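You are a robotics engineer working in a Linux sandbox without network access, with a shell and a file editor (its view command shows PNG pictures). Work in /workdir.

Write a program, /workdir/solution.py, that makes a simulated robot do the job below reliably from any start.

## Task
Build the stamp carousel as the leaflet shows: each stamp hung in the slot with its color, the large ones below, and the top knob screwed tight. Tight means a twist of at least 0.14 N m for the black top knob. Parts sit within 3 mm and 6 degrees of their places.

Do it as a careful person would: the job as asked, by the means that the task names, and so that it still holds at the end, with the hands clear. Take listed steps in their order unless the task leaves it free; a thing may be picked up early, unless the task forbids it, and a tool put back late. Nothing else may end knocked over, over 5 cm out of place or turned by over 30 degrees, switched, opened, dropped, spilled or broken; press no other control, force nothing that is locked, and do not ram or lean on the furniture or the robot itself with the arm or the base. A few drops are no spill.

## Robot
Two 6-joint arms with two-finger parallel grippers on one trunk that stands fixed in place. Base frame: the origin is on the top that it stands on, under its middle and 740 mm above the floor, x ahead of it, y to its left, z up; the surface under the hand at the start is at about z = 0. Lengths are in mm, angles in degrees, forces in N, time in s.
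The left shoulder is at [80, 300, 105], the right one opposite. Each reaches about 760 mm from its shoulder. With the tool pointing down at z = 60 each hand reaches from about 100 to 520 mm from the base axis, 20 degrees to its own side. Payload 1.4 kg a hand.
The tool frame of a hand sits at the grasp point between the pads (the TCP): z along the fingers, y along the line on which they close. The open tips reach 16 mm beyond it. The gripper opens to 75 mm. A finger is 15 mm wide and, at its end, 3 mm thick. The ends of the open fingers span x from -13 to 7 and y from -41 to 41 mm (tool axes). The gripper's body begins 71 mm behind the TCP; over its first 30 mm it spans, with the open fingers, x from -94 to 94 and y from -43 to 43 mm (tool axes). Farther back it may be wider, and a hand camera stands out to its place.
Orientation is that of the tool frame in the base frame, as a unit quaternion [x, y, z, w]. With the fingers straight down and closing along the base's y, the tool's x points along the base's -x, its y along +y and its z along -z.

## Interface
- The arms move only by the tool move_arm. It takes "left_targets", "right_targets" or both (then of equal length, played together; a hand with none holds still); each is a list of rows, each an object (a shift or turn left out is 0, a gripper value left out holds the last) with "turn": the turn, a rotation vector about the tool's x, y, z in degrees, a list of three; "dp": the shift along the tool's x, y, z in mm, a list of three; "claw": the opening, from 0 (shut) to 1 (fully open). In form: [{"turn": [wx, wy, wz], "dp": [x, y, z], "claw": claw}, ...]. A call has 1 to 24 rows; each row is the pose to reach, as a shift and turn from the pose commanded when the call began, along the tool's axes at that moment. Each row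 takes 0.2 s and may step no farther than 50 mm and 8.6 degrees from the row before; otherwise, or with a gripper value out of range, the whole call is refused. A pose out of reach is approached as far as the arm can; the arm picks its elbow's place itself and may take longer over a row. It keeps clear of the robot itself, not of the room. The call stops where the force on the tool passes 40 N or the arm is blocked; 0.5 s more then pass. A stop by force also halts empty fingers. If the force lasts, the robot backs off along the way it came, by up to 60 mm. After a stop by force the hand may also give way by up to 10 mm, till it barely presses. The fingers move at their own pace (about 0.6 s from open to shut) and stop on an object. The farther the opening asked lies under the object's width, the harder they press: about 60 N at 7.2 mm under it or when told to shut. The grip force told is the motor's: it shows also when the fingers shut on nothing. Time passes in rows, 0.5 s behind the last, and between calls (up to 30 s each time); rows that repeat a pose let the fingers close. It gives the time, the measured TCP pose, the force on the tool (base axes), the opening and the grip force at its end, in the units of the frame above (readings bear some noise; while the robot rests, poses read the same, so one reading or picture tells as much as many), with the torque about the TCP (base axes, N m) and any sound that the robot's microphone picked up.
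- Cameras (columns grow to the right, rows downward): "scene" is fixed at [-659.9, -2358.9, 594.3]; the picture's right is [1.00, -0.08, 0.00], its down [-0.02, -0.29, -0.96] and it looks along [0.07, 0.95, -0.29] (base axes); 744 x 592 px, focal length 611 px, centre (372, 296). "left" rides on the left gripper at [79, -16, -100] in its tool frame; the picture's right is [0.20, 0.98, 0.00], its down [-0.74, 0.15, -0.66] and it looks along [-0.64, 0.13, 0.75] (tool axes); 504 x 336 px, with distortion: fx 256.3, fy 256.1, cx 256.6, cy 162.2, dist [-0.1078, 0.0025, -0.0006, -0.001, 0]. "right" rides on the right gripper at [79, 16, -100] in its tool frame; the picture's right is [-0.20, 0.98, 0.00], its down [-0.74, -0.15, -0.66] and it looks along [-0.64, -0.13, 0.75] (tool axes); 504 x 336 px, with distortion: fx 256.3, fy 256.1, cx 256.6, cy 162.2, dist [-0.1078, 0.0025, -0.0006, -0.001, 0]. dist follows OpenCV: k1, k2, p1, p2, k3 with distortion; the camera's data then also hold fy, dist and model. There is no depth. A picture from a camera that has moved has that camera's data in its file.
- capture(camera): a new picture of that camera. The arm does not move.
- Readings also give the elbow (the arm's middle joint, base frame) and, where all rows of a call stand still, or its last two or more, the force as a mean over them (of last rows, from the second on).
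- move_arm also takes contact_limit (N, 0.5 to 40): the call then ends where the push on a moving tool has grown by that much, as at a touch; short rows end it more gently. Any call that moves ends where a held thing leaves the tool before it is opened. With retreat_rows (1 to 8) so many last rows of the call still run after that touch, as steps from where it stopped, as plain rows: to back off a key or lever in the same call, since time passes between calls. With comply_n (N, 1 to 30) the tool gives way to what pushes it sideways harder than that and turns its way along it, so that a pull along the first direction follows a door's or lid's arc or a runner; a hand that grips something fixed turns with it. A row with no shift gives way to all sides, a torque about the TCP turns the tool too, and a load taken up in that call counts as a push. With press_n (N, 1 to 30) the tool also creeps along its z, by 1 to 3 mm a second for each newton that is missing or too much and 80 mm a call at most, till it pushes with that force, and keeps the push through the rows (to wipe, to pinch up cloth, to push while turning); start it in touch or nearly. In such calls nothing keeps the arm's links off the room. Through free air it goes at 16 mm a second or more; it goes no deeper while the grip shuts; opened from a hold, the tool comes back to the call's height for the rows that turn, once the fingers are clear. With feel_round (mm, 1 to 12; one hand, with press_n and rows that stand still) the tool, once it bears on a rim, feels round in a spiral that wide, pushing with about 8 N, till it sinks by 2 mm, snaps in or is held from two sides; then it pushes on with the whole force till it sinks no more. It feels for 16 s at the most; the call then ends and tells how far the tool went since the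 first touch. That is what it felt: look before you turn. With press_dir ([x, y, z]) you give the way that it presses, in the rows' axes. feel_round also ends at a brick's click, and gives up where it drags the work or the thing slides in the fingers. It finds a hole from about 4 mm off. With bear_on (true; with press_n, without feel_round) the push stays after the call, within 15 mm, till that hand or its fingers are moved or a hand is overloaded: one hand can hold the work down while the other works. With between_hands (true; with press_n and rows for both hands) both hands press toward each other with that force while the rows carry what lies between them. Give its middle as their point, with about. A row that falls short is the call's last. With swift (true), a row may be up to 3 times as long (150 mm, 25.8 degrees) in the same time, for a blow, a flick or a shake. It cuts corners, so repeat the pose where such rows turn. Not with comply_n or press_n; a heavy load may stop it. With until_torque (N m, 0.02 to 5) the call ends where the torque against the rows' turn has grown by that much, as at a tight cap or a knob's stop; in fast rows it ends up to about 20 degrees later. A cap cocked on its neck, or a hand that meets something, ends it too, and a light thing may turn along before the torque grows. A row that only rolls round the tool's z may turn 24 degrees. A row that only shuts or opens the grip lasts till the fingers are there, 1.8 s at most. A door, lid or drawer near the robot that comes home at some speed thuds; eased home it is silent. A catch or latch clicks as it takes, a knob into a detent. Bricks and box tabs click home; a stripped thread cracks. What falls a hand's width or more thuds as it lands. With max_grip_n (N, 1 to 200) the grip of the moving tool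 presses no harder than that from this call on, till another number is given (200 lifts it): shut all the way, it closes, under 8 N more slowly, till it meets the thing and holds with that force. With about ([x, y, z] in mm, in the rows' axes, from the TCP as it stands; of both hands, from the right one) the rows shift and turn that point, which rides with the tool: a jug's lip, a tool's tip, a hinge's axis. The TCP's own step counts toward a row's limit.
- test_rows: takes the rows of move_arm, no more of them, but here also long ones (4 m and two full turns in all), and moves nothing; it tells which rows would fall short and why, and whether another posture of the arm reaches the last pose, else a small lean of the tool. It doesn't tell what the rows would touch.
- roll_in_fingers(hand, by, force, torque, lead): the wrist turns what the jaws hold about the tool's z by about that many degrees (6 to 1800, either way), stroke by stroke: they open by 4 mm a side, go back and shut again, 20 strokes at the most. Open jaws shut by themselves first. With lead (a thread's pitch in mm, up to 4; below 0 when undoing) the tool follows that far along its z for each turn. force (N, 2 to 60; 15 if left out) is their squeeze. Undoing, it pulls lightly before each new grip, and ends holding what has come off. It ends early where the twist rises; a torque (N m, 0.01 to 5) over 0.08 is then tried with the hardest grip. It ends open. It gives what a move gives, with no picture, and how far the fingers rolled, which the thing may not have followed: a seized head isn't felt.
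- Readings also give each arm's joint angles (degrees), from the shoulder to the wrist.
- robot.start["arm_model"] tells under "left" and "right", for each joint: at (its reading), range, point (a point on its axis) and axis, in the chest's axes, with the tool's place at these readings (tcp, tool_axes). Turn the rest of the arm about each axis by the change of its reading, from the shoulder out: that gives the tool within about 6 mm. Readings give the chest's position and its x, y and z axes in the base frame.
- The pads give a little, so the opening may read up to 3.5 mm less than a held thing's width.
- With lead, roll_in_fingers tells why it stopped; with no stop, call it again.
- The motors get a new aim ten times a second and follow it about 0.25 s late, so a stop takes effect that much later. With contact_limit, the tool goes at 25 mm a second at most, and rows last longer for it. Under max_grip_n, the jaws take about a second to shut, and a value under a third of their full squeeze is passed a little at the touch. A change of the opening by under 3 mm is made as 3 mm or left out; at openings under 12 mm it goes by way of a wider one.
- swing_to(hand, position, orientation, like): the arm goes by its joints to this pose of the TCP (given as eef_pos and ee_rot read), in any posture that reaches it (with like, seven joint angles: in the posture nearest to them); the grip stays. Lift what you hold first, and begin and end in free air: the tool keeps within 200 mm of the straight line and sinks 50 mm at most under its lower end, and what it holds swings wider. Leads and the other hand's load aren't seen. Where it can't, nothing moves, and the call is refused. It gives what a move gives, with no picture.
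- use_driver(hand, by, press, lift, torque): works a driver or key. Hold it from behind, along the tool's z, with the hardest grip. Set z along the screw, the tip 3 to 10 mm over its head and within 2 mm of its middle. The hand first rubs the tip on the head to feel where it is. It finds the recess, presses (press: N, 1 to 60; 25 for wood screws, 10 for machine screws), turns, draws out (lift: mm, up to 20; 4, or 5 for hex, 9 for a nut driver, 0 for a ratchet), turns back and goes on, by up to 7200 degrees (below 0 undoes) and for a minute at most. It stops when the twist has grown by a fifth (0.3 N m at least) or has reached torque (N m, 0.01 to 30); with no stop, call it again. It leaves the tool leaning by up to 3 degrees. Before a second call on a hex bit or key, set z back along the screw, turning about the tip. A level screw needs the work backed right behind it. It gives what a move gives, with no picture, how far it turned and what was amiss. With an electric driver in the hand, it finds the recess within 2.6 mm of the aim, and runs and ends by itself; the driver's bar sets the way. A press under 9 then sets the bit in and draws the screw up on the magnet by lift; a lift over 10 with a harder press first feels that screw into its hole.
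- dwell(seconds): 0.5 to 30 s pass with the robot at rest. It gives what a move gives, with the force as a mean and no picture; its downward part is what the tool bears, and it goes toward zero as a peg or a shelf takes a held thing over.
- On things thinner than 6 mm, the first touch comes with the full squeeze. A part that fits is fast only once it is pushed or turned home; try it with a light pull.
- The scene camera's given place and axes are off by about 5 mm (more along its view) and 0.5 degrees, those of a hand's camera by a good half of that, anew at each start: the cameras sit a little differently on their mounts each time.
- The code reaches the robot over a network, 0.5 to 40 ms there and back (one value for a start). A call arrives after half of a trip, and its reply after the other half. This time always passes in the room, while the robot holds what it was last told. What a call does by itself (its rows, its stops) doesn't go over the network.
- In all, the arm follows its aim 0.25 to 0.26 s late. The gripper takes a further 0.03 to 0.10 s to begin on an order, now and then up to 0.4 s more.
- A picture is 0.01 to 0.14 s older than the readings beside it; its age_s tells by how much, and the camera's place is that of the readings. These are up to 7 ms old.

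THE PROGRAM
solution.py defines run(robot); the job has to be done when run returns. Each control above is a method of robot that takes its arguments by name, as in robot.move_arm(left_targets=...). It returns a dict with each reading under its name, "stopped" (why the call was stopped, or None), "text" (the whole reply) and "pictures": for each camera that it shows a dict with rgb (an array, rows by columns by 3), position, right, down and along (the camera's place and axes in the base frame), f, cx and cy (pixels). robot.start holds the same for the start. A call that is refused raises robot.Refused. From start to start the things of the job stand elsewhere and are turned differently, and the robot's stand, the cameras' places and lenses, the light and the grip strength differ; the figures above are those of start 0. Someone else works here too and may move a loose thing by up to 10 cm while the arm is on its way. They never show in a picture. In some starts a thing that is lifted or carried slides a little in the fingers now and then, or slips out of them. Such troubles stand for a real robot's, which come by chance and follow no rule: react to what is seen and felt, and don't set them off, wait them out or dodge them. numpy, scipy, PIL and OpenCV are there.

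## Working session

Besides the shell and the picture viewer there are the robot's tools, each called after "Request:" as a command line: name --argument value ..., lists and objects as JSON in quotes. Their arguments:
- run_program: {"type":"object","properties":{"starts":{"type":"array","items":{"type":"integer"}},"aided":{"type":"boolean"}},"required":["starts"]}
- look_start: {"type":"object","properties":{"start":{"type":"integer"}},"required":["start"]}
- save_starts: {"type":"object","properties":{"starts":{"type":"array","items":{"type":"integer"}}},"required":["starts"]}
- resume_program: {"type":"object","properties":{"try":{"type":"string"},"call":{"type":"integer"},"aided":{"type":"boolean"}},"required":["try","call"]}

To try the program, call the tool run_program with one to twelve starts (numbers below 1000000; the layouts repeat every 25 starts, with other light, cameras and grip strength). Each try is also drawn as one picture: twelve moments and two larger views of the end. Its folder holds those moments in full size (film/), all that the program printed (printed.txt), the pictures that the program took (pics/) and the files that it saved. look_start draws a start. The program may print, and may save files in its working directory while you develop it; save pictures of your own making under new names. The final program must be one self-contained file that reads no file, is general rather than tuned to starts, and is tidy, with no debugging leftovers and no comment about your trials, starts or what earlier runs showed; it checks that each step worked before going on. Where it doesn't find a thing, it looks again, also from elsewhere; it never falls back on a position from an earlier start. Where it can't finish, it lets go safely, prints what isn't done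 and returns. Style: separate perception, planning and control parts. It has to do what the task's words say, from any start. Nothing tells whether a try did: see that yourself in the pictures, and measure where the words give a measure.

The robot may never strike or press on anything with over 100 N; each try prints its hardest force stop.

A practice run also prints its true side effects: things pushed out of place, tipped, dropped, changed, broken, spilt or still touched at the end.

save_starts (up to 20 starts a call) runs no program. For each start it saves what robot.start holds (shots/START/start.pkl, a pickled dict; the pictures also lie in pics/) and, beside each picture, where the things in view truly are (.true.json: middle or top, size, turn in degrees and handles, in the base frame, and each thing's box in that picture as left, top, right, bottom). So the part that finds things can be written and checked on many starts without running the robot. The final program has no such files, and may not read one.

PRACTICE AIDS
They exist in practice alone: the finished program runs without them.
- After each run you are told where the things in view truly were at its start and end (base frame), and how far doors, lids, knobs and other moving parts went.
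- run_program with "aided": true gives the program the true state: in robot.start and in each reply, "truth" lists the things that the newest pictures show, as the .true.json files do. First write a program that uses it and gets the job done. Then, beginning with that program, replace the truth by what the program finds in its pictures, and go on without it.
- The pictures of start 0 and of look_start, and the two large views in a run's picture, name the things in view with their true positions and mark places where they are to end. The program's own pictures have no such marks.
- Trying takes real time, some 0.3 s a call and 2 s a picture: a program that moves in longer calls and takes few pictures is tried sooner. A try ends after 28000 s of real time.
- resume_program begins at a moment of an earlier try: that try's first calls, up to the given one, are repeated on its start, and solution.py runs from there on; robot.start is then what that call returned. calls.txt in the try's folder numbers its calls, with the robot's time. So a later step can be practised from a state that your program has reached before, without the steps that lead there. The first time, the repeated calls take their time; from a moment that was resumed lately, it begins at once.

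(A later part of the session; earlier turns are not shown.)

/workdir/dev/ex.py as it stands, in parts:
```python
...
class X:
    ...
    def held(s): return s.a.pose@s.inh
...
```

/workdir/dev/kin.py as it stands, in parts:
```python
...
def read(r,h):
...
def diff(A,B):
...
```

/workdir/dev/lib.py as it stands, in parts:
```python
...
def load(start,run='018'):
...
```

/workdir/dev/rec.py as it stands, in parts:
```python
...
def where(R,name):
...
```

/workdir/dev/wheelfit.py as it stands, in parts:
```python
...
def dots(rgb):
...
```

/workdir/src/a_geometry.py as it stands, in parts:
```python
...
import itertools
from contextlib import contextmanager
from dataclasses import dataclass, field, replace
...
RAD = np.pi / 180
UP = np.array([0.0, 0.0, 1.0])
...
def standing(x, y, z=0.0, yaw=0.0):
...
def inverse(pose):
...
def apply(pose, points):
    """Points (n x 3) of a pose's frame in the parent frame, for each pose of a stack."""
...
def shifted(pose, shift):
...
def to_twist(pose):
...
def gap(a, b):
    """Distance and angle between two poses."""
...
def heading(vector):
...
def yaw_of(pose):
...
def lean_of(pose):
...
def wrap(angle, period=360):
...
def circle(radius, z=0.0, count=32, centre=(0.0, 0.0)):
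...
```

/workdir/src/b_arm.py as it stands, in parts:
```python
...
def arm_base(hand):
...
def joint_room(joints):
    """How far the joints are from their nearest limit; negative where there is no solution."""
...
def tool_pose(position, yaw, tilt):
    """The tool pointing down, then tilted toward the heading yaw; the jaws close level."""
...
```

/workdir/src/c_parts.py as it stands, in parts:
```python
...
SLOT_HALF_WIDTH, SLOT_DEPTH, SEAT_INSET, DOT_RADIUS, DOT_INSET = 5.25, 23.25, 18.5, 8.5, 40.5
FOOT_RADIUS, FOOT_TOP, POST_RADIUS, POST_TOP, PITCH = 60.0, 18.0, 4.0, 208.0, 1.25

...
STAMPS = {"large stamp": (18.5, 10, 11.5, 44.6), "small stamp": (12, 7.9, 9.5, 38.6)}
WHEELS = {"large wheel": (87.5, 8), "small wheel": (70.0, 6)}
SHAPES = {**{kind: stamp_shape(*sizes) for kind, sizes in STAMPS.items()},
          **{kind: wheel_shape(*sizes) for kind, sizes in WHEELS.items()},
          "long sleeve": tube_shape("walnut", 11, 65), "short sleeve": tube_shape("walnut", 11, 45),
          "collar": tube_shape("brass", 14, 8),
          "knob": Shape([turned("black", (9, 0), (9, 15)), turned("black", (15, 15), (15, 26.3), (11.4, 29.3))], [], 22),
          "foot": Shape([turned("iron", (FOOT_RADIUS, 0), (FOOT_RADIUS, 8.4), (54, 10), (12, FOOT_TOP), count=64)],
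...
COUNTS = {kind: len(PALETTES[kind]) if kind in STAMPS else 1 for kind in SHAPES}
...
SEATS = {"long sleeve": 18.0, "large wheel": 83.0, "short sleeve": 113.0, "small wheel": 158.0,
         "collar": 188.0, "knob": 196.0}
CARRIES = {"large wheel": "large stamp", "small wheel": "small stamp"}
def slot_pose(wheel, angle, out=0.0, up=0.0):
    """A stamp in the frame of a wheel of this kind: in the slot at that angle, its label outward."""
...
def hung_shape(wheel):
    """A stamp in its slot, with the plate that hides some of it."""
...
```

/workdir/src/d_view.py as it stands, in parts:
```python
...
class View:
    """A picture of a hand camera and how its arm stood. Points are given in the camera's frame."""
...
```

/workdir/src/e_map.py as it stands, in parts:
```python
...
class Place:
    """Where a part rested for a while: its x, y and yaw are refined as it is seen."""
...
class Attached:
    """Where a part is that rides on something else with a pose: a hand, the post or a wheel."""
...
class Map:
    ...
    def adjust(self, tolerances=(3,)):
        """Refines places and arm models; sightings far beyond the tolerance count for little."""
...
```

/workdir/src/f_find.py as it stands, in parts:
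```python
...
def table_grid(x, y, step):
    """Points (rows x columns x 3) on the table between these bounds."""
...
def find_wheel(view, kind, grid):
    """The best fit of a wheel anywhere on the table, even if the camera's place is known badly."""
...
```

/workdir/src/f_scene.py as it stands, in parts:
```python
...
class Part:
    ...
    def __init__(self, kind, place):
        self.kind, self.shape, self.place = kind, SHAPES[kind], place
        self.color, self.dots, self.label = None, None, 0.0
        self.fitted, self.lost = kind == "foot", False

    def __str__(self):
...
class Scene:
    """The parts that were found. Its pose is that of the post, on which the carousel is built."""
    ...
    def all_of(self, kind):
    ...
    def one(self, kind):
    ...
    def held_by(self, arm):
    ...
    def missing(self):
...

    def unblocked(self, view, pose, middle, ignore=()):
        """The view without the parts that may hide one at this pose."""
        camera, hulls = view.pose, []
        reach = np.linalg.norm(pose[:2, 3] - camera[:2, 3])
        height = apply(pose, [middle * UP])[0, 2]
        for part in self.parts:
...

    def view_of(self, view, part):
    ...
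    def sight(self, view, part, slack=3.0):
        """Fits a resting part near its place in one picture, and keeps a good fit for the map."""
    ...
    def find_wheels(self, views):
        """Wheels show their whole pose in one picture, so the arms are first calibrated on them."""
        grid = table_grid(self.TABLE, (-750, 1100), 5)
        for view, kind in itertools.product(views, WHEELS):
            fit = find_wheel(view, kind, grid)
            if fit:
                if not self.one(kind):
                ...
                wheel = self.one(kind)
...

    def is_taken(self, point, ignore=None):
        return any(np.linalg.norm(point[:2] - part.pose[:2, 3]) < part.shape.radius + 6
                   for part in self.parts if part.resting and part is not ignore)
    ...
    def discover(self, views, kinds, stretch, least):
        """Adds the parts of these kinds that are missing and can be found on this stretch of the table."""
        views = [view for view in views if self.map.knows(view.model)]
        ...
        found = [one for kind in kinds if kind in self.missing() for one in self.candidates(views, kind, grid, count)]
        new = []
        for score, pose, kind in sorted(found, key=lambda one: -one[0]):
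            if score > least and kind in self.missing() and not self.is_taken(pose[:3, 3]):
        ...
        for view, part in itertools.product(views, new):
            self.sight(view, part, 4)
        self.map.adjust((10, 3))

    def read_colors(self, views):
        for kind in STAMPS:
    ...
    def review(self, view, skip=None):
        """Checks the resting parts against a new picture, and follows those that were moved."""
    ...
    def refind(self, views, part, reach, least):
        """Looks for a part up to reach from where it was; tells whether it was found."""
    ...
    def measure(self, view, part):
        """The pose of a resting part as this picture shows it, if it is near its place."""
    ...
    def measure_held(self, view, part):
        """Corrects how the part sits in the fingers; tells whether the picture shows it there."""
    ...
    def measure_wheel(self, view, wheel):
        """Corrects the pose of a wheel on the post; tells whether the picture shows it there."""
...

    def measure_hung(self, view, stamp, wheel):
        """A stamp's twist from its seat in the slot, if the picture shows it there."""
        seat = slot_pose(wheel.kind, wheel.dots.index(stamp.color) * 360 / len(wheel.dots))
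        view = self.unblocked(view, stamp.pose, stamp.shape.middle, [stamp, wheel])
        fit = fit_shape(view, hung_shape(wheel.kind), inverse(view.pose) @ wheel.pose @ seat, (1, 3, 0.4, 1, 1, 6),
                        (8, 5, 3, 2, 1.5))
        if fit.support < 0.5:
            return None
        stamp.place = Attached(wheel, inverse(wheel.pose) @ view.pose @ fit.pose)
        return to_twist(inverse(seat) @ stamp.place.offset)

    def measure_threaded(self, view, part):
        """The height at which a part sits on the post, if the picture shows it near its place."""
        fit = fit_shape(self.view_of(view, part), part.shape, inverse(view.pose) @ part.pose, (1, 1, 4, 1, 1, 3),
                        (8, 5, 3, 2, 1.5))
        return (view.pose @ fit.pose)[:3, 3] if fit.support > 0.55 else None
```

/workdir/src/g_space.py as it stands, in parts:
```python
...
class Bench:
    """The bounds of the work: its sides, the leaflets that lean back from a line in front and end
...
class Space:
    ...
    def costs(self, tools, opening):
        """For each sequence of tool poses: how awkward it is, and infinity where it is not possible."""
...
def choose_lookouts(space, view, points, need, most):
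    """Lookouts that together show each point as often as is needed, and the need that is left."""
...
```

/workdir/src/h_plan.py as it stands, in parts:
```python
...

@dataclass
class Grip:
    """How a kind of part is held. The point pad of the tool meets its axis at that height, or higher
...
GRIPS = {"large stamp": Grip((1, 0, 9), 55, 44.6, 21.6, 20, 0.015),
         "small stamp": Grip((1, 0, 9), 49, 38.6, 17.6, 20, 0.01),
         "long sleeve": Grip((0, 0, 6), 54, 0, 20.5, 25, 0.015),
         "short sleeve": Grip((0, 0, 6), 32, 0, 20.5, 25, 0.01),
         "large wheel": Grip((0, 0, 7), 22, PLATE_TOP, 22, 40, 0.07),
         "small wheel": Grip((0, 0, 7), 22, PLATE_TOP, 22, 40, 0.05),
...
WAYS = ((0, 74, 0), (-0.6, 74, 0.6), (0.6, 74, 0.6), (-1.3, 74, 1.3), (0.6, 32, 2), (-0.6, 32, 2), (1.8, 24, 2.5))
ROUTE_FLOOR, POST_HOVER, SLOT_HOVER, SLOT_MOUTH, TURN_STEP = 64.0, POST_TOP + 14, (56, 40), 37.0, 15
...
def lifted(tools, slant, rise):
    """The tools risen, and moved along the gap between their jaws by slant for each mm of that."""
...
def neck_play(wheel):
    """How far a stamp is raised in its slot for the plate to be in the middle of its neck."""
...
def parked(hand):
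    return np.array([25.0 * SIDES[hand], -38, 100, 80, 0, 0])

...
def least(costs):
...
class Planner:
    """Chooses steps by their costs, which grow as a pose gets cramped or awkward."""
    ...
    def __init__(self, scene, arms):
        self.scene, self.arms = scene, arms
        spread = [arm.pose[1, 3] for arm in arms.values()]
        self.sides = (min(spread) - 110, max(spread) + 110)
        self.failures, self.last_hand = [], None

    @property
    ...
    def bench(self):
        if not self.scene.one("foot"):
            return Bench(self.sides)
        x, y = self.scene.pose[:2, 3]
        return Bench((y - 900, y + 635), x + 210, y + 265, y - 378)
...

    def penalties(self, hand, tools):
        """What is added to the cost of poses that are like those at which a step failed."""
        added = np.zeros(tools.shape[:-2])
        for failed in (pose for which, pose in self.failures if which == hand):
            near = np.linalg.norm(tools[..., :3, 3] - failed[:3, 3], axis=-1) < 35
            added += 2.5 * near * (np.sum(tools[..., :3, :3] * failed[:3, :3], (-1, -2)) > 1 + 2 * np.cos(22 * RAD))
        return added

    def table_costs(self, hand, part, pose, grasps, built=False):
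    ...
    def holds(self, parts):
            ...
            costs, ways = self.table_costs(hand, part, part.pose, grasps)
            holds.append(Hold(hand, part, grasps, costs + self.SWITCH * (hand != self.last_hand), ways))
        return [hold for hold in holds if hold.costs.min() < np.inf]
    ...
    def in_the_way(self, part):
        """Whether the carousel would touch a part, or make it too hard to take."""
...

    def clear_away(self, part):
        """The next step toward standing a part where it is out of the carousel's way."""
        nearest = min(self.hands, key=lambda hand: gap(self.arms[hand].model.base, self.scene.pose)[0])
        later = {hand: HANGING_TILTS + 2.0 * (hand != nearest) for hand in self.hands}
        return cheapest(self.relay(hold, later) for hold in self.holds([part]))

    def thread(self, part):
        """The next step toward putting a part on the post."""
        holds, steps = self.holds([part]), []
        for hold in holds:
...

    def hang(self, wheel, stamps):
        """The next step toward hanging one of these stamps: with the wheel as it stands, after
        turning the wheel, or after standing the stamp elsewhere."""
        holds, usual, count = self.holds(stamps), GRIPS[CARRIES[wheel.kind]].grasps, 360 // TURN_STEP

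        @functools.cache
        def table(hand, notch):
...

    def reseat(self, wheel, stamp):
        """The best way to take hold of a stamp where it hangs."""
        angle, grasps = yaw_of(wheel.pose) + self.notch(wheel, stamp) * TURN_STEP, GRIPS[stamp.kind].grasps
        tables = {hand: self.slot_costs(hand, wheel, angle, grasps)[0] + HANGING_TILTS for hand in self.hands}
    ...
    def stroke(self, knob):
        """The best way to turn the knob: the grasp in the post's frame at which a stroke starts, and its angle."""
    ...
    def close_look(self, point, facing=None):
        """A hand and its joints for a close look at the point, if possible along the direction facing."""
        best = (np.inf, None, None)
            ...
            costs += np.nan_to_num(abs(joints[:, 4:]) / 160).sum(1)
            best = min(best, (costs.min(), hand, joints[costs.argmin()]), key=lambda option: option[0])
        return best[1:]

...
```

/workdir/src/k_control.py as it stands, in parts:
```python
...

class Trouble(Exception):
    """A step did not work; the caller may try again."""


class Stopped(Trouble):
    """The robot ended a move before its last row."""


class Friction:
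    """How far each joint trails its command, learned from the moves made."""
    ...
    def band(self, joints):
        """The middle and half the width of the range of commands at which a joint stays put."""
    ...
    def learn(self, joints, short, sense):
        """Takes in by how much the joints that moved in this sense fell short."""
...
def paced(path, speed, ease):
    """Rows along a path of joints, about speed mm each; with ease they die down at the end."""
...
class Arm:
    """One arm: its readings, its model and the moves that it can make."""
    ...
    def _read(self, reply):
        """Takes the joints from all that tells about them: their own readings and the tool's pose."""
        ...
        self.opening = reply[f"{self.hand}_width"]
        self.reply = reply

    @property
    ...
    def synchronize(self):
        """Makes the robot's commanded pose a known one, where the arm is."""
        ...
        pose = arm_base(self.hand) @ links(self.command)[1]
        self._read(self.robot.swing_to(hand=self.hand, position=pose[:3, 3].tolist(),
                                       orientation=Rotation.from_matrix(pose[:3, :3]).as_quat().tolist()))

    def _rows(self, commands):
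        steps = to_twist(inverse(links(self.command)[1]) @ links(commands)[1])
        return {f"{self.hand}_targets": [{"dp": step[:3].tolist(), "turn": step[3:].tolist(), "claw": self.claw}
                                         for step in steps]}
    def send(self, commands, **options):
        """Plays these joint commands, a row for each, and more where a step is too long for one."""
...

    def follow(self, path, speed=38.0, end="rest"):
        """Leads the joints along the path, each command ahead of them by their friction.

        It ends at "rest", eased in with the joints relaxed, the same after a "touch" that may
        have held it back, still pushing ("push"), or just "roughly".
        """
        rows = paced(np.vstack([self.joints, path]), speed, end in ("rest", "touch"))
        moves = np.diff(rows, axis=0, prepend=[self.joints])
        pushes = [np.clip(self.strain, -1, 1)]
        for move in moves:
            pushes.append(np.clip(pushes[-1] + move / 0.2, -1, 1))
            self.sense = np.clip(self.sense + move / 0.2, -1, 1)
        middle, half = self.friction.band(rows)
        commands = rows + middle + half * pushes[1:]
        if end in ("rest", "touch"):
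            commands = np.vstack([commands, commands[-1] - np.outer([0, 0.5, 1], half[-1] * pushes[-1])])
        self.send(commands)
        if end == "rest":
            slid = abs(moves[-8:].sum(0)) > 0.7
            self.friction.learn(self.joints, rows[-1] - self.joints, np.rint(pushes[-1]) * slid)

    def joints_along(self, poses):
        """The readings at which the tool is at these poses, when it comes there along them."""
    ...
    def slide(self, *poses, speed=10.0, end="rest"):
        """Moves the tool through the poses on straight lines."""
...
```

```bash
cd /workdir; cat > src/l_skills.py <<'E'


# ======================================================================================
# Control: what the hands can do. Each skill checks its result and raises Trouble otherwise.
# ======================================================================================

class Hands:
    """Moving, looking, taking and leaving."""

    def __init__(self, robot):
        self.robot, self.scene = robot, Scene()
        self.arms = {hand: Arm(robot, hand, model) for hand, model in self.scene.map.models.items()}
        self.planner = Planner(self.scene, self.arms)

    def look(self, arm, reply=None):
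        picture = (reply or self.robot.capture(camera=arm.hand))["pictures"][arm.hand]
        return View(picture, arm.model, arm.joints, arm.sense, arm.opening)

    def drive(self, arm, joints, end):
        route = self.planner.route(arm, joints) if joint_room(joints) > 0.5 else None
        if route is None:
            raise Trouble("no clear way")
        arm.follow(route, end=end)

    def park(self, arm):
        if abs(arm.joints - parked(arm.hand)).max() > 6:
            self.drive(arm, parked(arm.hand), "roughly")

    def travel(self, arm, tool, end="rest"):
        """Brings the tool to a pose through free air, with the other arm out of the way."""
        self.park(next(other for other in self.arms.values() if other is not arm))
        self.planner.last = (arm.hand, tool)
        self.drive(arm, arm.model.joints(tool), end)

    def look_closely(self, point, facing=None):
        hand, tool = self.planner.close_look(point, facing)
        arm = self.arms[hand]
        arm.grip(SHUT)
        self.travel(arm, tool, "roughly")
        self.planner.shun()
        return self.look(arm)

    def has_hold(self, arm, part):
        return abs(arm.opening - GRIPS[part.kind].width) < 3.5

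    def close_on(self, arm, part, pose):
        """Grips the part that is at this pose."""
        grip = GRIPS[part.kind]
        arm.grip(0, grip.force)
        if not self.has_hold(arm, part):
            arm.grip(grip.narrow_opening)
            raise Trouble(f"the fingers missed the {part}")
        offset = inverse(arm.pose) @ pose
        part.place = Attached(arm, shifted(offset, apply(offset, [grip.height * UP])[0] * [0, -1, 0]))
        part.fitted, arm.friction.payload = False, grip.weight

    def look_at_held(self, arm, part):
        """A picture in which the part's seat in the fingers has been measured anew."""
        view = self.look(arm)
        if not self.has_hold(arm, part):
            raise Trouble(f"the {part} left the fingers")
        self.scene.measure_held(view, part)
        return view

    def release(self, arm, opening):
        self.scene.settle(self.scene.held_by(arm))
        arm.friction.payload = 0.0
        arm.grip(opening)

    def notice_loss(self, arm):
        """Tells whether the arm has just lost what it held."""
        part = self.scene.held_by(arm)
        if part and not self.has_hold(arm, part):
            self.release(arm, GRIPS[part.kind].narrow_opening)
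            return True
        return False

    @contextmanager
    def way_out(self, arm, *poses):
        """Leaves a narrow place through these poses if something goes wrong in it."""
        try:
            yield
        except Trouble:
            if self.notice_loss(arm):
                poses = [shifted(arm.pose, max(poses[-1][2, 3] - arm.pose[2, 3], 15) * UP)]
            arm.slide(*poses, end="roughly")
            raise

    def look_down_way(self, arm, tool, way):
        """Looks at the table under the tool's pose from as high on the way up as shows it."""
        slant, rise = WAYS[way][:2]
        poses = lifted(tool, slant, np.linspace(rise, min(rise, 27), 4))
        sights = apply(inverse(poses @ arm.model.mount), [tool[:3, 3] * [1, 1, 0]])[:, 0]
        arm.slide(poses[np.argmax(np.r_[-sights[:-1, 1] < 0.56 * sights[:-1, 2], True])], speed=20)
        return self.look(arm)

    def confirm(self, view, part):
        """The pose of a resting part in this picture; if it is not there, it is sought in it."""
        self.scene.review(view, skip=part)
        pose = self.scene.measure(view, part)
        if pose is None:
            part.lost = not self.scene.refind([view], part, 125, 0.66)
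            raise Trouble(f"the {part} is not where it was")
        return standing(*pose[:3, 3], yaw_of(pose))

    def take(self, step):
        arm, part = self.arms[step.hand], step.part
        slant, rise = WAYS[step.way][:2]
        arm.grip(GRIPS[part.kind].opening)
        self.travel(arm, lifted(step.pose @ step.grasp, slant, rise), "roughly")
        pose = self.confirm(self.look_down_way(arm, step.pose @ step.grasp, step.way), part)
        if abs(wrap(yaw_of(pose) - yaw_of(step.pose))) > 25:
            raise Trouble(f"the {part} faces another way")
        tool = pose @ step.grasp
        with self.way_out(arm, lifted(tool, slant, rise)):
            arm.slide(lifted(tool, slant, min(rise, 20)), tool)
            if gap(arm.pose, tool)[0] > 2:
                arm.slide(tool)
            if gap(arm.pose, tool)[0] > 4.5:
                raise Trouble(f"the fingers did not get round the {part}")
            self.close_on(arm, part, pose)
            arm.slide(lifted(tool, slant, rise), speed=16, end="roughly")
        self.look_at_held(arm, part)

    def leave(self, step):
        arm, part = self.arms[step.hand], step.part
        slant, rise = WAYS[step.way][:2]
        self.travel(arm, lifted(step.pose @ step.grasp, slant, rise), "roughly")
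        self.scene.review(self.look_at_held(arm, part))
        if self.scene.is_taken(step.pose[:3, 3], room=part.shape.radius + 4):
            raise Trouble("the place is not free")
        tool = min((step.pose @ turn @ inverse(part.place.offset) for turn in standing(0, 0, 0, [0, 180])),
                   key=lambda tool: gap(tool, arm.pose)[1])
        with self.way_out(arm, lifted(tool, slant, rise)):
            arm.slide(lifted(tool, slant, rise), lifted(tool, slant, 8), speed=16, end="roughly")
            arm.slide(shifted(tool, -2 * UP), speed=4, end="touch")
            if part.pose[2, 3] > 3:
                raise Trouble(f"the {part} did not come down to the table")
            self.release(arm, GRIPS[part.kind].opening)
            self.confirm(self.look_down_way(arm, tool, step.way), part)
        arm.slide(lifted(tool, slant, rise), speed=20, end="roughly")


class Fitter(Hands):
    """Putting parts on the post, hanging stamps and screwing the knob."""

    def __init__(self, robot):
        super().__init__(robot)
        self.post_shifts = {hand: np.zeros(2) for hand in SIDES}

    def feel_for_post(self, arm, part, tool_at):
        """Taps the part on the post's tip, each time where the post is likeliest, until it slips on."""
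        spots = self.scene.pose[:2, 3] + self.post_shifts[arm.hand] + table_grid((-8, 8.1), (-8, 8.1), 0.5)[..., :2]
        odds = (1 + np.sum((spots - spots.mean((0, 1))) ** 2, -1) / 5) ** -1.5
        for attempt in range(16):
            spot = spots[least(-cv2.GaussianBlur(odds, (0, 0), 2))]
            arm.slide(tool_at(spot, POST_TOP + 8), tool_at(spot, POST_TOP + 3), speed=5)
            tried = part.pose[:2, 3]
            arm.slide(tool_at(spot, POST_TOP - 9), speed=2.5, end="push")
            if part.pose[2, 3] < POST_TOP - (1.2 if part.kind == "knob" else 3.5) and self.is_caught(arm, part):
                self.post_shifts[arm.hand] = part.pose[:2, 3] - self.scene.pose[:2, 3]
                return part.pose[:2, 3]
            odds *= 1 - 0.85 * np.exp(-(np.linalg.norm(spots - tried, axis=-1) / 1.6) ** 4)
            arm.slide(tool_at(spot, POST_TOP + 8), speed=5, end="touch")
            self.look_at_held(arm, part)
        raise Trouble(f"the {part} did not go on the post")

    def is_caught(self, arm, part):
        """Whether the post keeps the part from being moved sideways."""
        middle, reached = arm.pose, []
        for shift in (6, -6):
            arm.slide(middle @ standing(0, shift), speed=4, end="push")
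            reached.append(part.pose[:3, 3])
        arm.slide(shifted(middle, np.mean(reached, 0) - (middle @ part.place.offset)[:3, 3]), speed=4, end="touch")
        return np.linalg.norm(reached[0] - reached[1]) < 6

    def thread(self, step):
        arm, part, yaw, lowest = self.arms[step.hand], step.part, yaw_of(step.pose), step.pose[2, 3]

        def tool_at(spot, height):
            return standing(*spot, height, yaw) @ inverse(part.place.offset)

        self.travel(arm, tool_at(self.scene.pose[:2, 3], POST_HOVER))
        self.look_at_held(arm, part)
        above = arm.pose
        with self.way_out(arm, above):
            post = self.feel_for_post(arm, part, tool_at)
            if part.kind == "knob":
                self.screw(arm, part, post, part.pose[2, 3], -55, 5)
                above = shifted(arm.pose, 25 * UP)
            else:
                for height in np.linspace(POST_TOP - 9, lowest - 1, int((POST_TOP - lowest) / 45) + 2)[1:]:
                    arm.slide(tool_at(post, height), speed=7, end="touch")
                    post = (post + part.pose[:2, 3]) / 2
                self.look_at_held(arm, part)
                if part.pose[2, 3] > min(lowest + 15, POST_TOP - 8):
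                    raise Trouble(f"the {part} sticks on the post")
            self.release(arm, GRIPS[part.kind].opening)
            if part.kind not in WHEELS:
                part.fitted = self.scene.measure_threaded(self.look(arm), part)
        arm.slide(above, speed=20, end="roughly")

    def inspect(self, part):
        """Looks whether a part that was let go on the post sits at its place."""
        for attempt in range(3):
            view = self.look_closely(part.centre)
            part.fitted = (self.scene.measure_wheel if part.kind in WHEELS else self.scene.measure_threaded)(view, part)
            if part.fitted:
                return
        part.lost = True
        raise Trouble(f"the {part} is not on the post")

    def slot_tool(self, stamp, out, up):
        """The tool's pose at which the held stamp is that far out of its slot and above its seat."""
        return self.scene.seat_of(stamp, out, up) @ inverse(stamp.place.offset)

    def look_at_slot(self, arm, stamp):
        """The twist from its seat to the held stamp: x runs along the rim, y toward the post."""
        view = self.look_at_held(arm, stamp)
        if not self.scene.measure_wheel(view, self.scene.wheel_for(stamp)):
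            raise Trouble("the wheel is not to be seen")
        return to_twist(inverse(self.scene.seat_of(stamp)) @ stamp.pose)

    def hang(self, step):
        arm, stamp = self.arms[step.hand], step.part
        play = neck_play(self.scene.wheel_for(stamp).kind)
        self.travel(arm, self.slot_tool(stamp, *SLOT_HOVER), "roughly")
        with self.way_out(arm, arm.pose):
            arm.slide(self.slot_tool(stamp, SLOT_MOUTH, play), speed=16)
            for attempt in range(3):
                miss = self.look_at_slot(arm, stamp)
                if abs(miss[0]) > 25 or abs(miss[5]) > 30:
                    raise Trouble(f"the slot of the {stamp} is elsewhere")
                if abs(miss[0]) < 4:
                    break
                arm.slide(self.slot_tool(stamp, SLOT_MOUTH, play))
        with self.way_out(arm, self.slot_tool(stamp, SLOT_MOUTH, play), self.slot_tool(stamp, *SLOT_HOVER)):
            arm.slide(self.slot_tool(stamp, SLOT_MOUTH - 8, play), self.slot_tool(stamp, 0, play), speed=5, end="touch")
        self.seat(arm, stamp)

    def seat(self, arm, stamp):
        """Sets a stamp that is held in its slot down at the slot's end, and looks how it hangs."""
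        wheel = self.scene.wheel_for(stamp)
        play = neck_play(wheel.kind)
        with self.way_out(arm, *(self.slot_tool(stamp, *where) for where in ((0, play), (SLOT_MOUTH, play), SLOT_HOVER))):
            miss = self.look_at_slot(arm, stamp)
            if abs(miss[0]) > 5 or abs(miss[1]) > 9:
                raise Trouble(f"the {stamp} is not in its slot")
            arm.slide(self.slot_tool(stamp, -2, 4), self.slot_tool(stamp, -2, -0.5), speed=3, end="touch")
        self.release(arm, GRIPS[stamp.kind].narrow_opening)
        arm.slide(shifted(arm.pose, 28 * UP), end="roughly")
        self.check_hung(self.look(arm), stamp)

    def check_hung(self, view, stamp):
        miss = self.scene.measure_wheel(view, self.scene.wheel_for(stamp)) and self.scene.measure_hung(view, stamp)
        stamp.fitted = bool(miss) and miss <= 1 + 0.2 * stamp.reseated
        return bool(miss)

    def turn(self, step):
        """Takes hold of a hanging stamp, leads the wheel round by it, and seats it again."""
        arm, stamp, wheel = self.arms[step.hand], step.part, self.scene.wheel_for(step.part)
        arm.grip(GRIPS[stamp.kind].narrow_opening)
        self.travel(arm, shifted(stamp.pose @ step.grasp, 28 * UP))
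        if not self.check_hung(self.look(arm), stamp):
            stamp.lost = not any(self.check_hung(self.look_closely(stamp.centre), stamp) for attempt in range(2))
            raise Trouble(f"the {stamp} was not to be seen in its slot")
        if stamp.fitted and not step.angle:
            return
        stamp.reseated += not step.angle
        tool = stamp.pose @ step.grasp
        with self.way_out(arm, shifted(tool, 28 * UP)):
            arm.slide(shifted(tool, 20 * UP), tool)
            self.close_on(arm, stamp, stamp.pose)
        turns = standing(0, 0, 0, np.linspace(0, step.angle, int(abs(step.angle) / 5) + 1))
        start, before = inverse(self.scene.pose) @ self.slot_tool(stamp, 0, 5), stamp.pose
        try:
            arm.slide(*self.scene.pose @ turns @ start, speed=10, end="touch")
        finally:
            turned_by = np.diff(heading(np.array([before, stamp.pose])[:, :3, 3] - self.scene.pose[:3, 3]))[0]
            wheel.place.offset = standing(0, 0, 0, turned_by) @ wheel.place.offset
        self.seat(arm, stamp)

    def screw(self, arm, knob, axis, height, angle, pace):
        """Turns the held knob about the post, pace degrees a row; tells the angle made and if it resisted."""
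        start, before = inverse(knob.place.offset), yaw_of(knob.pose)
        angles = np.linspace(0, angle, int(abs(angle) / pace) + 2)[1:]
        poses = standing(*axis, height - 1 + PITCH * angles / 360, before + angles) @ start
        try:
            arm.push_through(arm.joints_along(poses), until_torque=0.17)
            resisted = False
        except Stopped:
            resisted = True
        return wrap(yaw_of(knob.pose) - before), resisted

    def twist_harder(self, arm, knob, idle):
        """Leans on the knob in small steps; tells the torque beyond that of turning it freely."""
        start, torque = knob.pose, 0.0
        for angle in np.arange(1.5, 16, 1.5):
            arm.push_through(arm.joints_along((start @ standing(0, 0, 0, -angle) @ inverse(knob.place.offset))[None]))
            torque = max(torque, arm.torque - idle)
            if torque > 0.25:
                break
        return torque

    def tighten(self, knob):
        """Screws the knob down stroke by stroke until it resists with more than the torque asked for."""
        step, grip = self.planner.stroke(knob), GRIPS["knob"]
        if step.cost == np.inf:
            raise Trouble("no hand can turn the knob")
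        arm, idle = self.arms[step.hand], []
        arm.grip(grip.narrow_opening)
        self.travel(arm, shifted(standing(*knob.pose[:3, 3]) @ step.grasp, 28 * UP), "roughly")
        arm.slide(standing(*knob.pose[:3, 3]) @ step.grasp)
        while not knob.tight and len(idle) < 70:
            with self.way_out(arm, shifted(arm.pose, 28 * UP)):
                if not self.scene.measure_threaded(self.look(arm), knob):
                    knob.fitted = False
                    raise Trouble("the knob is not to be seen")
                pose = standing(*knob.pose[:3, 3])
                arm.slide(pose @ step.grasp)
                self.close_on(arm, knob, pose)
                try:
                    pace = 7 if pose[2, 3] > SEATS["knob"] + 3 else 3
                    angle, resisted = self.screw(arm, knob, pose[:2, 3], pose[2, 3], step.angle, pace)
                    if resisted and self.has_hold(arm, knob):
                        torque = self.twist_harder(arm, knob, np.median(idle or [0.14]))
                        knob.tight = torque > 0.19 and pose[2, 3] < SEATS["knob"] + 3
                    idle.append(arm.torque if not resisted else np.median(idle or [0.14]))
                    arm.relax()
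                finally:
                    self.release(arm, grip.narrow_opening)
                    knob.fitted = True
            if not knob.tight:
                arm.slide(*pose @ standing(0, 0, 0, np.linspace(angle, 0, 12)) @ step.grasp, speed=38)
        arm.slide(shifted(arm.pose, 28 * UP), end="roughly")
E
cat > src/m_job.py <<'E'


# ======================================================================================
# The job
# ======================================================================================

class Unfinished(Exception):
    """The job cannot go on."""


class Job(Fitter):
    LOOSE_KINDS = [kind for kind in SHAPES if kind not in WHEELS and kind != "foot"]

    def __init__(self, robot):
        super().__init__(robot)
        self.lenses = {hand: self.look(arm, robot.start) for hand, arm in self.arms.items()}

    @property
    def stretch(self):
        """The range of y in which the kit may lie."""
        return self.scene.pose[1, 3] + np.array([-450, 560]) if self.scene.one("foot") else (-700, 1100)

    def raise_hands(self):
        for arm in self.arms.values():
            arm.synchronize()
            place = arm.pose[:3, 3]
            arm.slide(tool_pose([*place[:2], 265], heading(place - arm.model.base[:3, 3]), 33), speed=25, end="roughly")

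    def look_round(self, views):
        """Adds pictures of the whole table from above, and finds the wheels and the foot on the way."""
        points = table_grid((20, 545), (-700, 1100), 26).reshape(-1, 3) + 20 * UP
        reach = {hand: np.linalg.norm(points - arm_base(hand)[:3, 3], axis=1) for hand in SIDES}
        needs = {hand: np.where(points[:, 1] * side > -60, 2.5, 1.0) * (reach[hand] > 70) * (reach[hand] < 740)
                 for hand, side in SIDES.items()}
        for hand in list(SIDES) * 3:
            arm, need, (low, high) = self.arms[hand], needs[hand], self.stretch
            need *= (points[:, 1] > low) & (points[:, 1] < high)
            wheels = [wheel.centre for wheel in self.scene.parts if wheel.kind in WHEELS and wheel.resting]
            if hand not in self.planner.hands:
                need += sum(4.0 * (np.linalg.norm(points - wheel, axis=1) < 90) for wheel in wheels)
            space, new = self.planner.space(hand, floor=POST_TOP + 7), []
            chosen, needs[hand] = choose_lookouts(space, self.lenses[hand], points, need, 6)
            for joints in chosen:
                with suppress(Trouble):
                    if arm.opening > 2 * SHUT:
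                        arm.grip(SHUT)
                    self.travel(arm, arm.model.tool(joints), "roughly")
                    new.append(self.look(arm))
            views += new
            self.scene.find_wheels(new)
            self.scene.discover(views, ["foot"], self.stretch, 0.66)

    def find_missing(self, views):
        """Finds the parts in these pictures, with a close look wherever one may be."""
        visited = []
        for attempt in range(9):
            leads = self.scene.discover(views, self.LOOSE_KINDS, self.stretch, 0.7)
            leads = [lead for lead in leads if all(np.linalg.norm(lead - old) > 45 for old in visited)]
            if not self.scene.missing() or not leads:
                break
            visited.append(leads[0])
            for side in range(2):
                with suppress(Trouble):
                    views.append(self.look_closely(leads[0] + 30 * UP))
                    self.scene.review(views[-1])
        self.scene.discover(views, self.LOOSE_KINDS, self.stretch, 0.58)

    def survey(self):
        views = list(self.lenses.values())
        self.scene.find_wheels(views)
        self.raise_hands()
        for attempt in range(2):
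            self.look_round(views)
            if self.scene.one("foot"):
                self.find_missing(views)
            if not self.scene.missing():
                break
        if not all(self.scene.one(kind) for kind in ("foot", *WHEELS)):
            raise Unfinished("the foot and both wheels were not all found")
        self.scene.read_colors(views)

    def read_label(self, stamp):
        stamp.inspected += 1
        view = self.look_closely(stamp.pose[:3, 3] + 12 * UP, stamp.pose[:3, 1])
        if not self.scene.refind([view], stamp, 20, 0.66):
            self.confirm(view, stamp)
        self.scene.review(view, skip=stamp)

    def search(self, part):
        """Looks for a lost part around the place where it was last known."""
        centre, views = part.pose[:3, 3] * [1, 1, 0] + 20 * UP, []
        for shift in [np.zeros(3)] * 2 + list(circle(110, count=5)):
            with suppress(Trouble):
                views.append(self.look_closely(centre + shift))
                self.scene.review(views[-1])
                if self.scene.refind(views[-2:], part, 130 + np.linalg.norm(shift), 0.66):
                    return
        self.look_round(views)
        if not self.scene.refind(views, part, 500, 0.66):
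            part.abandoned = True
            raise Trouble(f"the {part} was not found")

    def advance(self, parts, plan):
        """Does the next thing that one of these parts needs; plan chooses among those on the table."""
        if not any(self.scene.held_by(arm) for arm in self.arms.values()):
            for part in parts:
                if part.lost:
                    return self.search(part)
                if not part.resting and part.kind in STAMPS:
                    return self.perform(self.planner.reseat(part))
                if not part.resting:
                    return self.inspect(part)
                if part.kind in STAMPS and part.label < 0.6 and part.inspected < 3:
                    return self.read_label(part)
        return self.perform(plan(parts))

    def perform(self, step):
        if step.cost == np.inf:
            raise Unfinished("no hand can do the next step")
        {"take": self.take, "table": self.leave, "post": self.thread, "slot": self.hang, "turn": self.turn}[step.action](step)

    def persist(self, pending, act, patience):
        """Acts on the parts that pending lists until there are none, and tries again after trouble."""
        troubles = 0
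        for attempt in range(5 * patience):
            parts = [part for part in pending() if not part.abandoned]
            if not parts or troubles > patience:
                return
            try:
                act(parts)
            except Trouble as trouble:
                print(f"Trying again: {trouble}.")
                troubles += 1
                self.planner.shun()
                for arm in self.arms.values():
                    self.notice_loss(arm)

    def make_room(self):
        """Moves what stands too near the post, before the large wheel comes over it."""
        def pending():
            return [part for part in self.scene.parts if not part.fitted and part.kind != "large wheel"
                    and (not part.resting or self.planner.in_the_way(part))]

        self.persist(pending, lambda parts: self.advance(parts[:1], self.planner.clear_away), 8)

    def fit(self, kind, plan):
        def pending():
            return [part for part in self.scene.all_of(kind) if not part.fitted]

        self.persist(pending, lambda parts: self.advance(parts, plan), 6 + 2 * COUNTS[kind])
        if pending() or kind in self.scene.missing():
            raise Unfinished(f"a {kind} could not be fitted")

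    def build(self):
        self.survey()
        for kind in SEATS:
            if kind == "large wheel":
                self.make_room()
            self.fit(kind, self.planner.thread)
            if kind in CARRIES:
                self.fit(CARRIES[kind], self.planner.hang)
        knob = self.scene.one("knob")
        self.persist(lambda: [knob] * (not knob.tight),
                     lambda parts: self.tighten(knob) if knob.fitted else self.advance(parts, self.planner.thread), 6)

    def finish(self):
        """Puts down what is still held, clears the hands, and tells what is not done."""
        for arm in self.arms.values():
            self.persist(lambda: [part for part in [self.scene.held_by(arm)] if part],
                         lambda parts: self.leave(self.planner.clear_away(parts)), 3)
        for arm in self.arms.values():
            with suppress(Trouble):
                self.park(arm)
        undone = [f"{part} not fitted" for part in self.scene.parts if not part.fitted]
        undone += [f"{kind} not found" for kind in self.scene.missing()]
        undone += ["knob not tight"] * (not any(part.tight for part in self.scene.parts))
        print("Not done: " + ", ".join(undone) + "." if undone else "The carousel is built and its knob is tight.")


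def run(robot):
    job = Job(robot)
    try:
        job.build()
    except (Unfinished, Trouble) as reason:
        print(f"Stopping: {reason}.")
    job.finish()
E
python - <<'E'
def sub(p,*pairs):
    s=open(p).read()
    for a,b in pairs:
        assert a in s,(p,a)
        s=s.replace(a,b)
    open(p,'w').write(s)
sub('src/a_geometry.py',("import contextmanager","import contextmanager, suppress"))
sub('src/k_control.py',('''        self._read(self.robot.swing_to(hand=self.hand, position=pose[:3, 3].tolist(),
                                       orientation=Rotation.from_matrix(pose[:3, :3]).as_quat().tolist()))
''','''        try:
            self._read(self.robot.swing_to(hand=self.hand, position=pose[:3, 3].tolist(),
                                           orientation=Rotation.from_matrix(pose[:3, :3]).as_quat().tolist()))
        except self.robot.Refused:
            self.command = self.joints.copy()
'''),
('''        self.reply = reply
''','''        self.torque = reply[f"{self.hand}_wrist_torque"][2]
'''),
('''    def follow(self, path, speed=38.0, end="rest"):
        """Leads the joints along the path, each command ahead of them by their friction.

        It ends at "rest", eased in with the joints relaxed, the same after a "touch" that may
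        have held it back, still pushing ("push"), or just "roughly".
        """
        rows = paced(np.vstack([self.joints, path]), speed, end in ("rest", "touch"))
        moves = np.diff(rows, axis=0, prepend=[self.joints])
        pushes = [np.clip(self.strain, -1, 1)]
        for move in moves:
            pushes.append(np.clip(pushes[-1] + move / 0.2, -1, 1))
            self.sense = np.clip(self.sense + move / 0.2, -1, 1)
        middle, half = self.friction.band(rows)
        commands = rows + middle + half * pushes[1:]
        if end in ("rest", "touch"):
            commands = np.vstack([commands, commands[-1] - np.outer([0, 0.5, 1], half[-1] * pushes[-1])])
        self.send(commands)
        if end == "rest":
            slid = abs(moves[-8:].sum(0)) > 0.7
            self.friction.learn(self.joints, rows[-1] - self.joints, np.rint(pushes[-1]) * slid)
''','''    def _leading(self, rows):
        """Commands that are ahead of these joints by their friction, and the way each pushes at the end."""
        pushes = [np.clip(self.strain, -1, 1)]
        for move in np.diff(rows, axis=0, prepend=[self.joints]):
            pushes.append(np.clip(pushes[-1] + move / 0.2, -1, 1))
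            self.sense = np.clip(self.sense + move / 0.2, -1, 1)
        middle, half = self.friction.band(rows)
        return rows + middle + half * pushes[1:], pushes[-1]

    def push_through(self, rows, **options):
        """Plays these joints, a row for each, and keeps pushing at the end."""
        self.send(self._leading(rows)[0], **options)

    def relax(self):
        self.send([self.joints + self.friction.band(self.joints)[0]])

    def follow(self, path, speed=38.0, end="rest"):
        """Leads the joints along the path.

        It ends at "rest", eased in with the joints relaxed, the same after a "touch" that may
        have held it back, still pushing ("push"), or just "roughly".
        """
        eased = end in ("rest", "touch")
        rows = paced(np.vstack([self.joints, path]), speed, eased)
        slid = abs(rows[-1] - np.vstack([self.joints, rows])[-9:][0]) > 0.7
        commands, push = self._leading(rows)
        if eased:
            commands = np.vstack([commands, commands[-1] - np.outer([0, 0.5, 1], self.friction.band(rows[-1])[1] * push)])
        self.send(commands)
        if end == "rest":
            self.friction.learn(self.joints, rows[-1] - self.joints, np.rint(push) * slid)
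'''))
sub('src/f_scene.py',
('''        self.fitted, self.lost = kind == "foot", False
''','''        self.fitted, self.tight, self.lost, self.abandoned = kind == "foot", False, False, False
        self.inspected = self.reseated = 0
'''),
('''    def unblocked(self''','''    def wheel_for(self, stamp):
        return next(self.one(wheel) for wheel in CARRIES if CARRIES[wheel] == stamp.kind)

    def seat_of(self, stamp, out=0.0, up=0.0):
        """The pose of a stamp in the slot of its color."""
        wheel = self.wheel_for(stamp)
        return wheel.pose @ slot_pose(wheel.kind, wheel.dots.index(stamp.color) * 360 / len(wheel.dots), out, up)

    def settle(self, part):
        """Notes where a part that leaves the fingers will come to rest."""
        pose = part.pose
        on_post = inverse(self.pose) @ pose
        if part.kind in SEATS and np.linalg.norm(on_post[:2, 3]) < 8 and pose[2, 3] < POST_TOP + 3:
            height = np.clip(pose[2, 3], SEATS["knob"], KNOB_START) if part.kind == "knob" else SEATS[part.kind]
            part.place = Attached(self, standing(0, 0, height, yaw_of(on_post)))
        elif part.kind in STAMPS and self.wheel_for(part).fitted and gap(self.seat_of(part), pose)[0] < 20:
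            part.place = Attached(self.wheel_for(part), inverse(self.wheel_for(part).pose) @ self.seat_of(part))
        else:
            part.place, part.lost = Place(pose), pose[2, 3] > 5

    def unblocked(self'''),
('''    def is_taken(self, point, ignore=None):
        return any(np.linalg.norm(point[:2] - part.pose[:2, 3]) < part.shape.radius + 6''','''    def is_taken(self, point, ignore=None, room=6.0):
        return any(np.linalg.norm(point[:2] - part.pose[:2, 3]) < part.shape.radius + room'''),
('''        """Adds the parts of these kinds that are missing and can be found on this stretch of the table."""''',
'''        """Adds the missing parts of these kinds that can be found on this stretch of the table.
        Returns the other places at which one may be, the likeliest first."""'''),
('''        new = []
        for score, pose, kind in sorted(found, key=lambda one: -one[0]):''','''        found, new = sorted(found, key=lambda one: -one[0]), []
        for score, pose, kind in found:'''),
('''            self.sight(view, part, 4)
        self.map.adjust((10, 3))
''','''            self.sight(view, part, 4)
        self.map.adjust((10, 3))
        return [pose[:3, 3] for score, pose, kind in found if kind in self.missing() and not self.is_taken(pose[:3, 3])]
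'''),
('''        for view, kind in itertools.product(views, WHEELS):
            fit = find_wheel(view, kind, grid)
            if fit:''','''        for view, kind in itertools.product(views, WHEELS):
            fit = find_wheel(view, kind, grid)
            if fit and all(wheel.resting and wheel.dots is None for wheel in self.all_of(kind)):'''),
('''    def measure_hung(self, view, stamp, wheel):
        """A stamp's twist from its seat in the slot, if the picture shows it there."""
        seat = slot_pose(wheel.kind, wheel.dots.index(stamp.color) * 360 / len(wheel.dots))
        view = self.unblocked(view, stamp.pose, stamp.shape.middle, [stamp, wheel])
        fit = fit_shape(view, hung_shape(wheel.kind), inverse(view.pose) @ wheel.pose @ seat, (1, 3, 0.4, 1, 1, 6),
                        (8, 5, 3, 2, 1.5))
        if fit.support < 0.5:
            return None
        stamp.place = Attached(wheel, inverse(wheel.pose) @ view.pose @ fit.pose)
        return to_twist(inverse(seat) @ stamp.place.offset)
''','''    def measure_hung(self, view, stamp):
        """How far a stamp hangs from its seat, as a share of what is good enough, if the picture shows it."""
        wheel, seat = self.wheel_for(stamp), self.seat_of(stamp)
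        view = self.unblocked(view, seat, stamp.shape.middle, [stamp, wheel])
        fit = fit_shape(view, hung_shape(wheel.kind), inverse(view.pose) @ seat, (1, 3, 0.4, 1, 1, 6), (8, 5, 3, 2, 1.5))
        if fit.support < 0.5:
            return None
        stamp.place = Attached(wheel, inverse(wheel.pose) @ view.pose @ fit.pose)
        miss = to_twist(inverse(seat) @ stamp.pose)
        return max(-miss[1] / 1.8, abs(miss[5]) / 4, 0.01)
'''),
('''        """The height at which a part sits on the post, if the picture shows it near its place."""
        fit = fit_shape(self.view_of(view, part), part.shape, inverse(view.pose) @ part.pose, (1, 1, 4, 1, 1, 3),
                        (8, 5, 3, 2, 1.5))
        return (view.pose @ fit.pose)[:3, 3] if fit.support > 0.55 else None''','''        """Corrects the pose of a part on the post; tells whether the picture shows it at its place."""
        fit = fit_shape(self.view_of(view, part), part.shape, inverse(view.pose) @ part.pose, (1, 1, 4, 1, 1, 3),
                        (8, 5, 3, 2, 1.5))
        x, y, z = (inverse(self.pose) @ view.pose @ fit.pose)[:3, 3]
        seated = fit.support > 0.5 and -3 < z - SEATS[part.kind] < (10.5 if part.kind == "knob" else 3)
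        if seated:
            part.place.offset = standing(x, y, z)
        return seated'''))
sub('src/c_parts.py',("FOOT_RADIUS, FOOT_TOP, POST_RADIUS, POST_TOP, PITCH = 60.0, 18.0, 4.0, 208.0, 1.25","FOOT_RADIUS, FOOT_TOP, POST_RADIUS, POST_TOP, KNOB_START, PITCH = 60.0, 18.0, 4.0, 208.0, 204.0, 1.25"))
sub('src/h_plan.py',
('''        self.sides = (min(spread) - 110, max(spread) + 110)
        self.failures, self.last_hand = [], None
''','''        self.spread = spread
        self.shunned, self.last = [], (None, None)
'''),
('''        spread = [arm.pose[1, 3] for arm in arms.values()]
        self.spread = spread
''','''        self.first_spread = [arm.pose[1, 3] for arm in arms.values()]
'''),
('''            return Bench(self.sides)
''','''            spread = self.first_spread + [part.pose[1, 3] for part in self.scene.parts]
            return Bench((min(spread) - 140, max(spread) + 140))
'''),
('''    def penalties(self, hand, tools):
        """What is added to the cost of poses that are like those at which a step failed."""
        added = np.zeros(tools.shape[:-2])
        for failed in (pose for which, pose in self.failures if which == hand):
            near = np.linalg.norm(tools[..., :3, 3] - failed[:3, 3], axis=-1) < 35
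            added += 2.5 * near * (np.sum(tools[..., :3, :3] * failed[:3, :3], (-1, -2)) > 1 + 2 * np.cos(22 * RAD))
        return added
''','''    def shun(self):
        """Makes the pose that a hand last went to costly, so that the next try is a different one."""
        self.shunned.append(self.last)

    def penalties(self, hand, tools):
        added = np.zeros(tools.shape[:-2])
        for pose in (pose for which, pose in self.shunned if which == hand):
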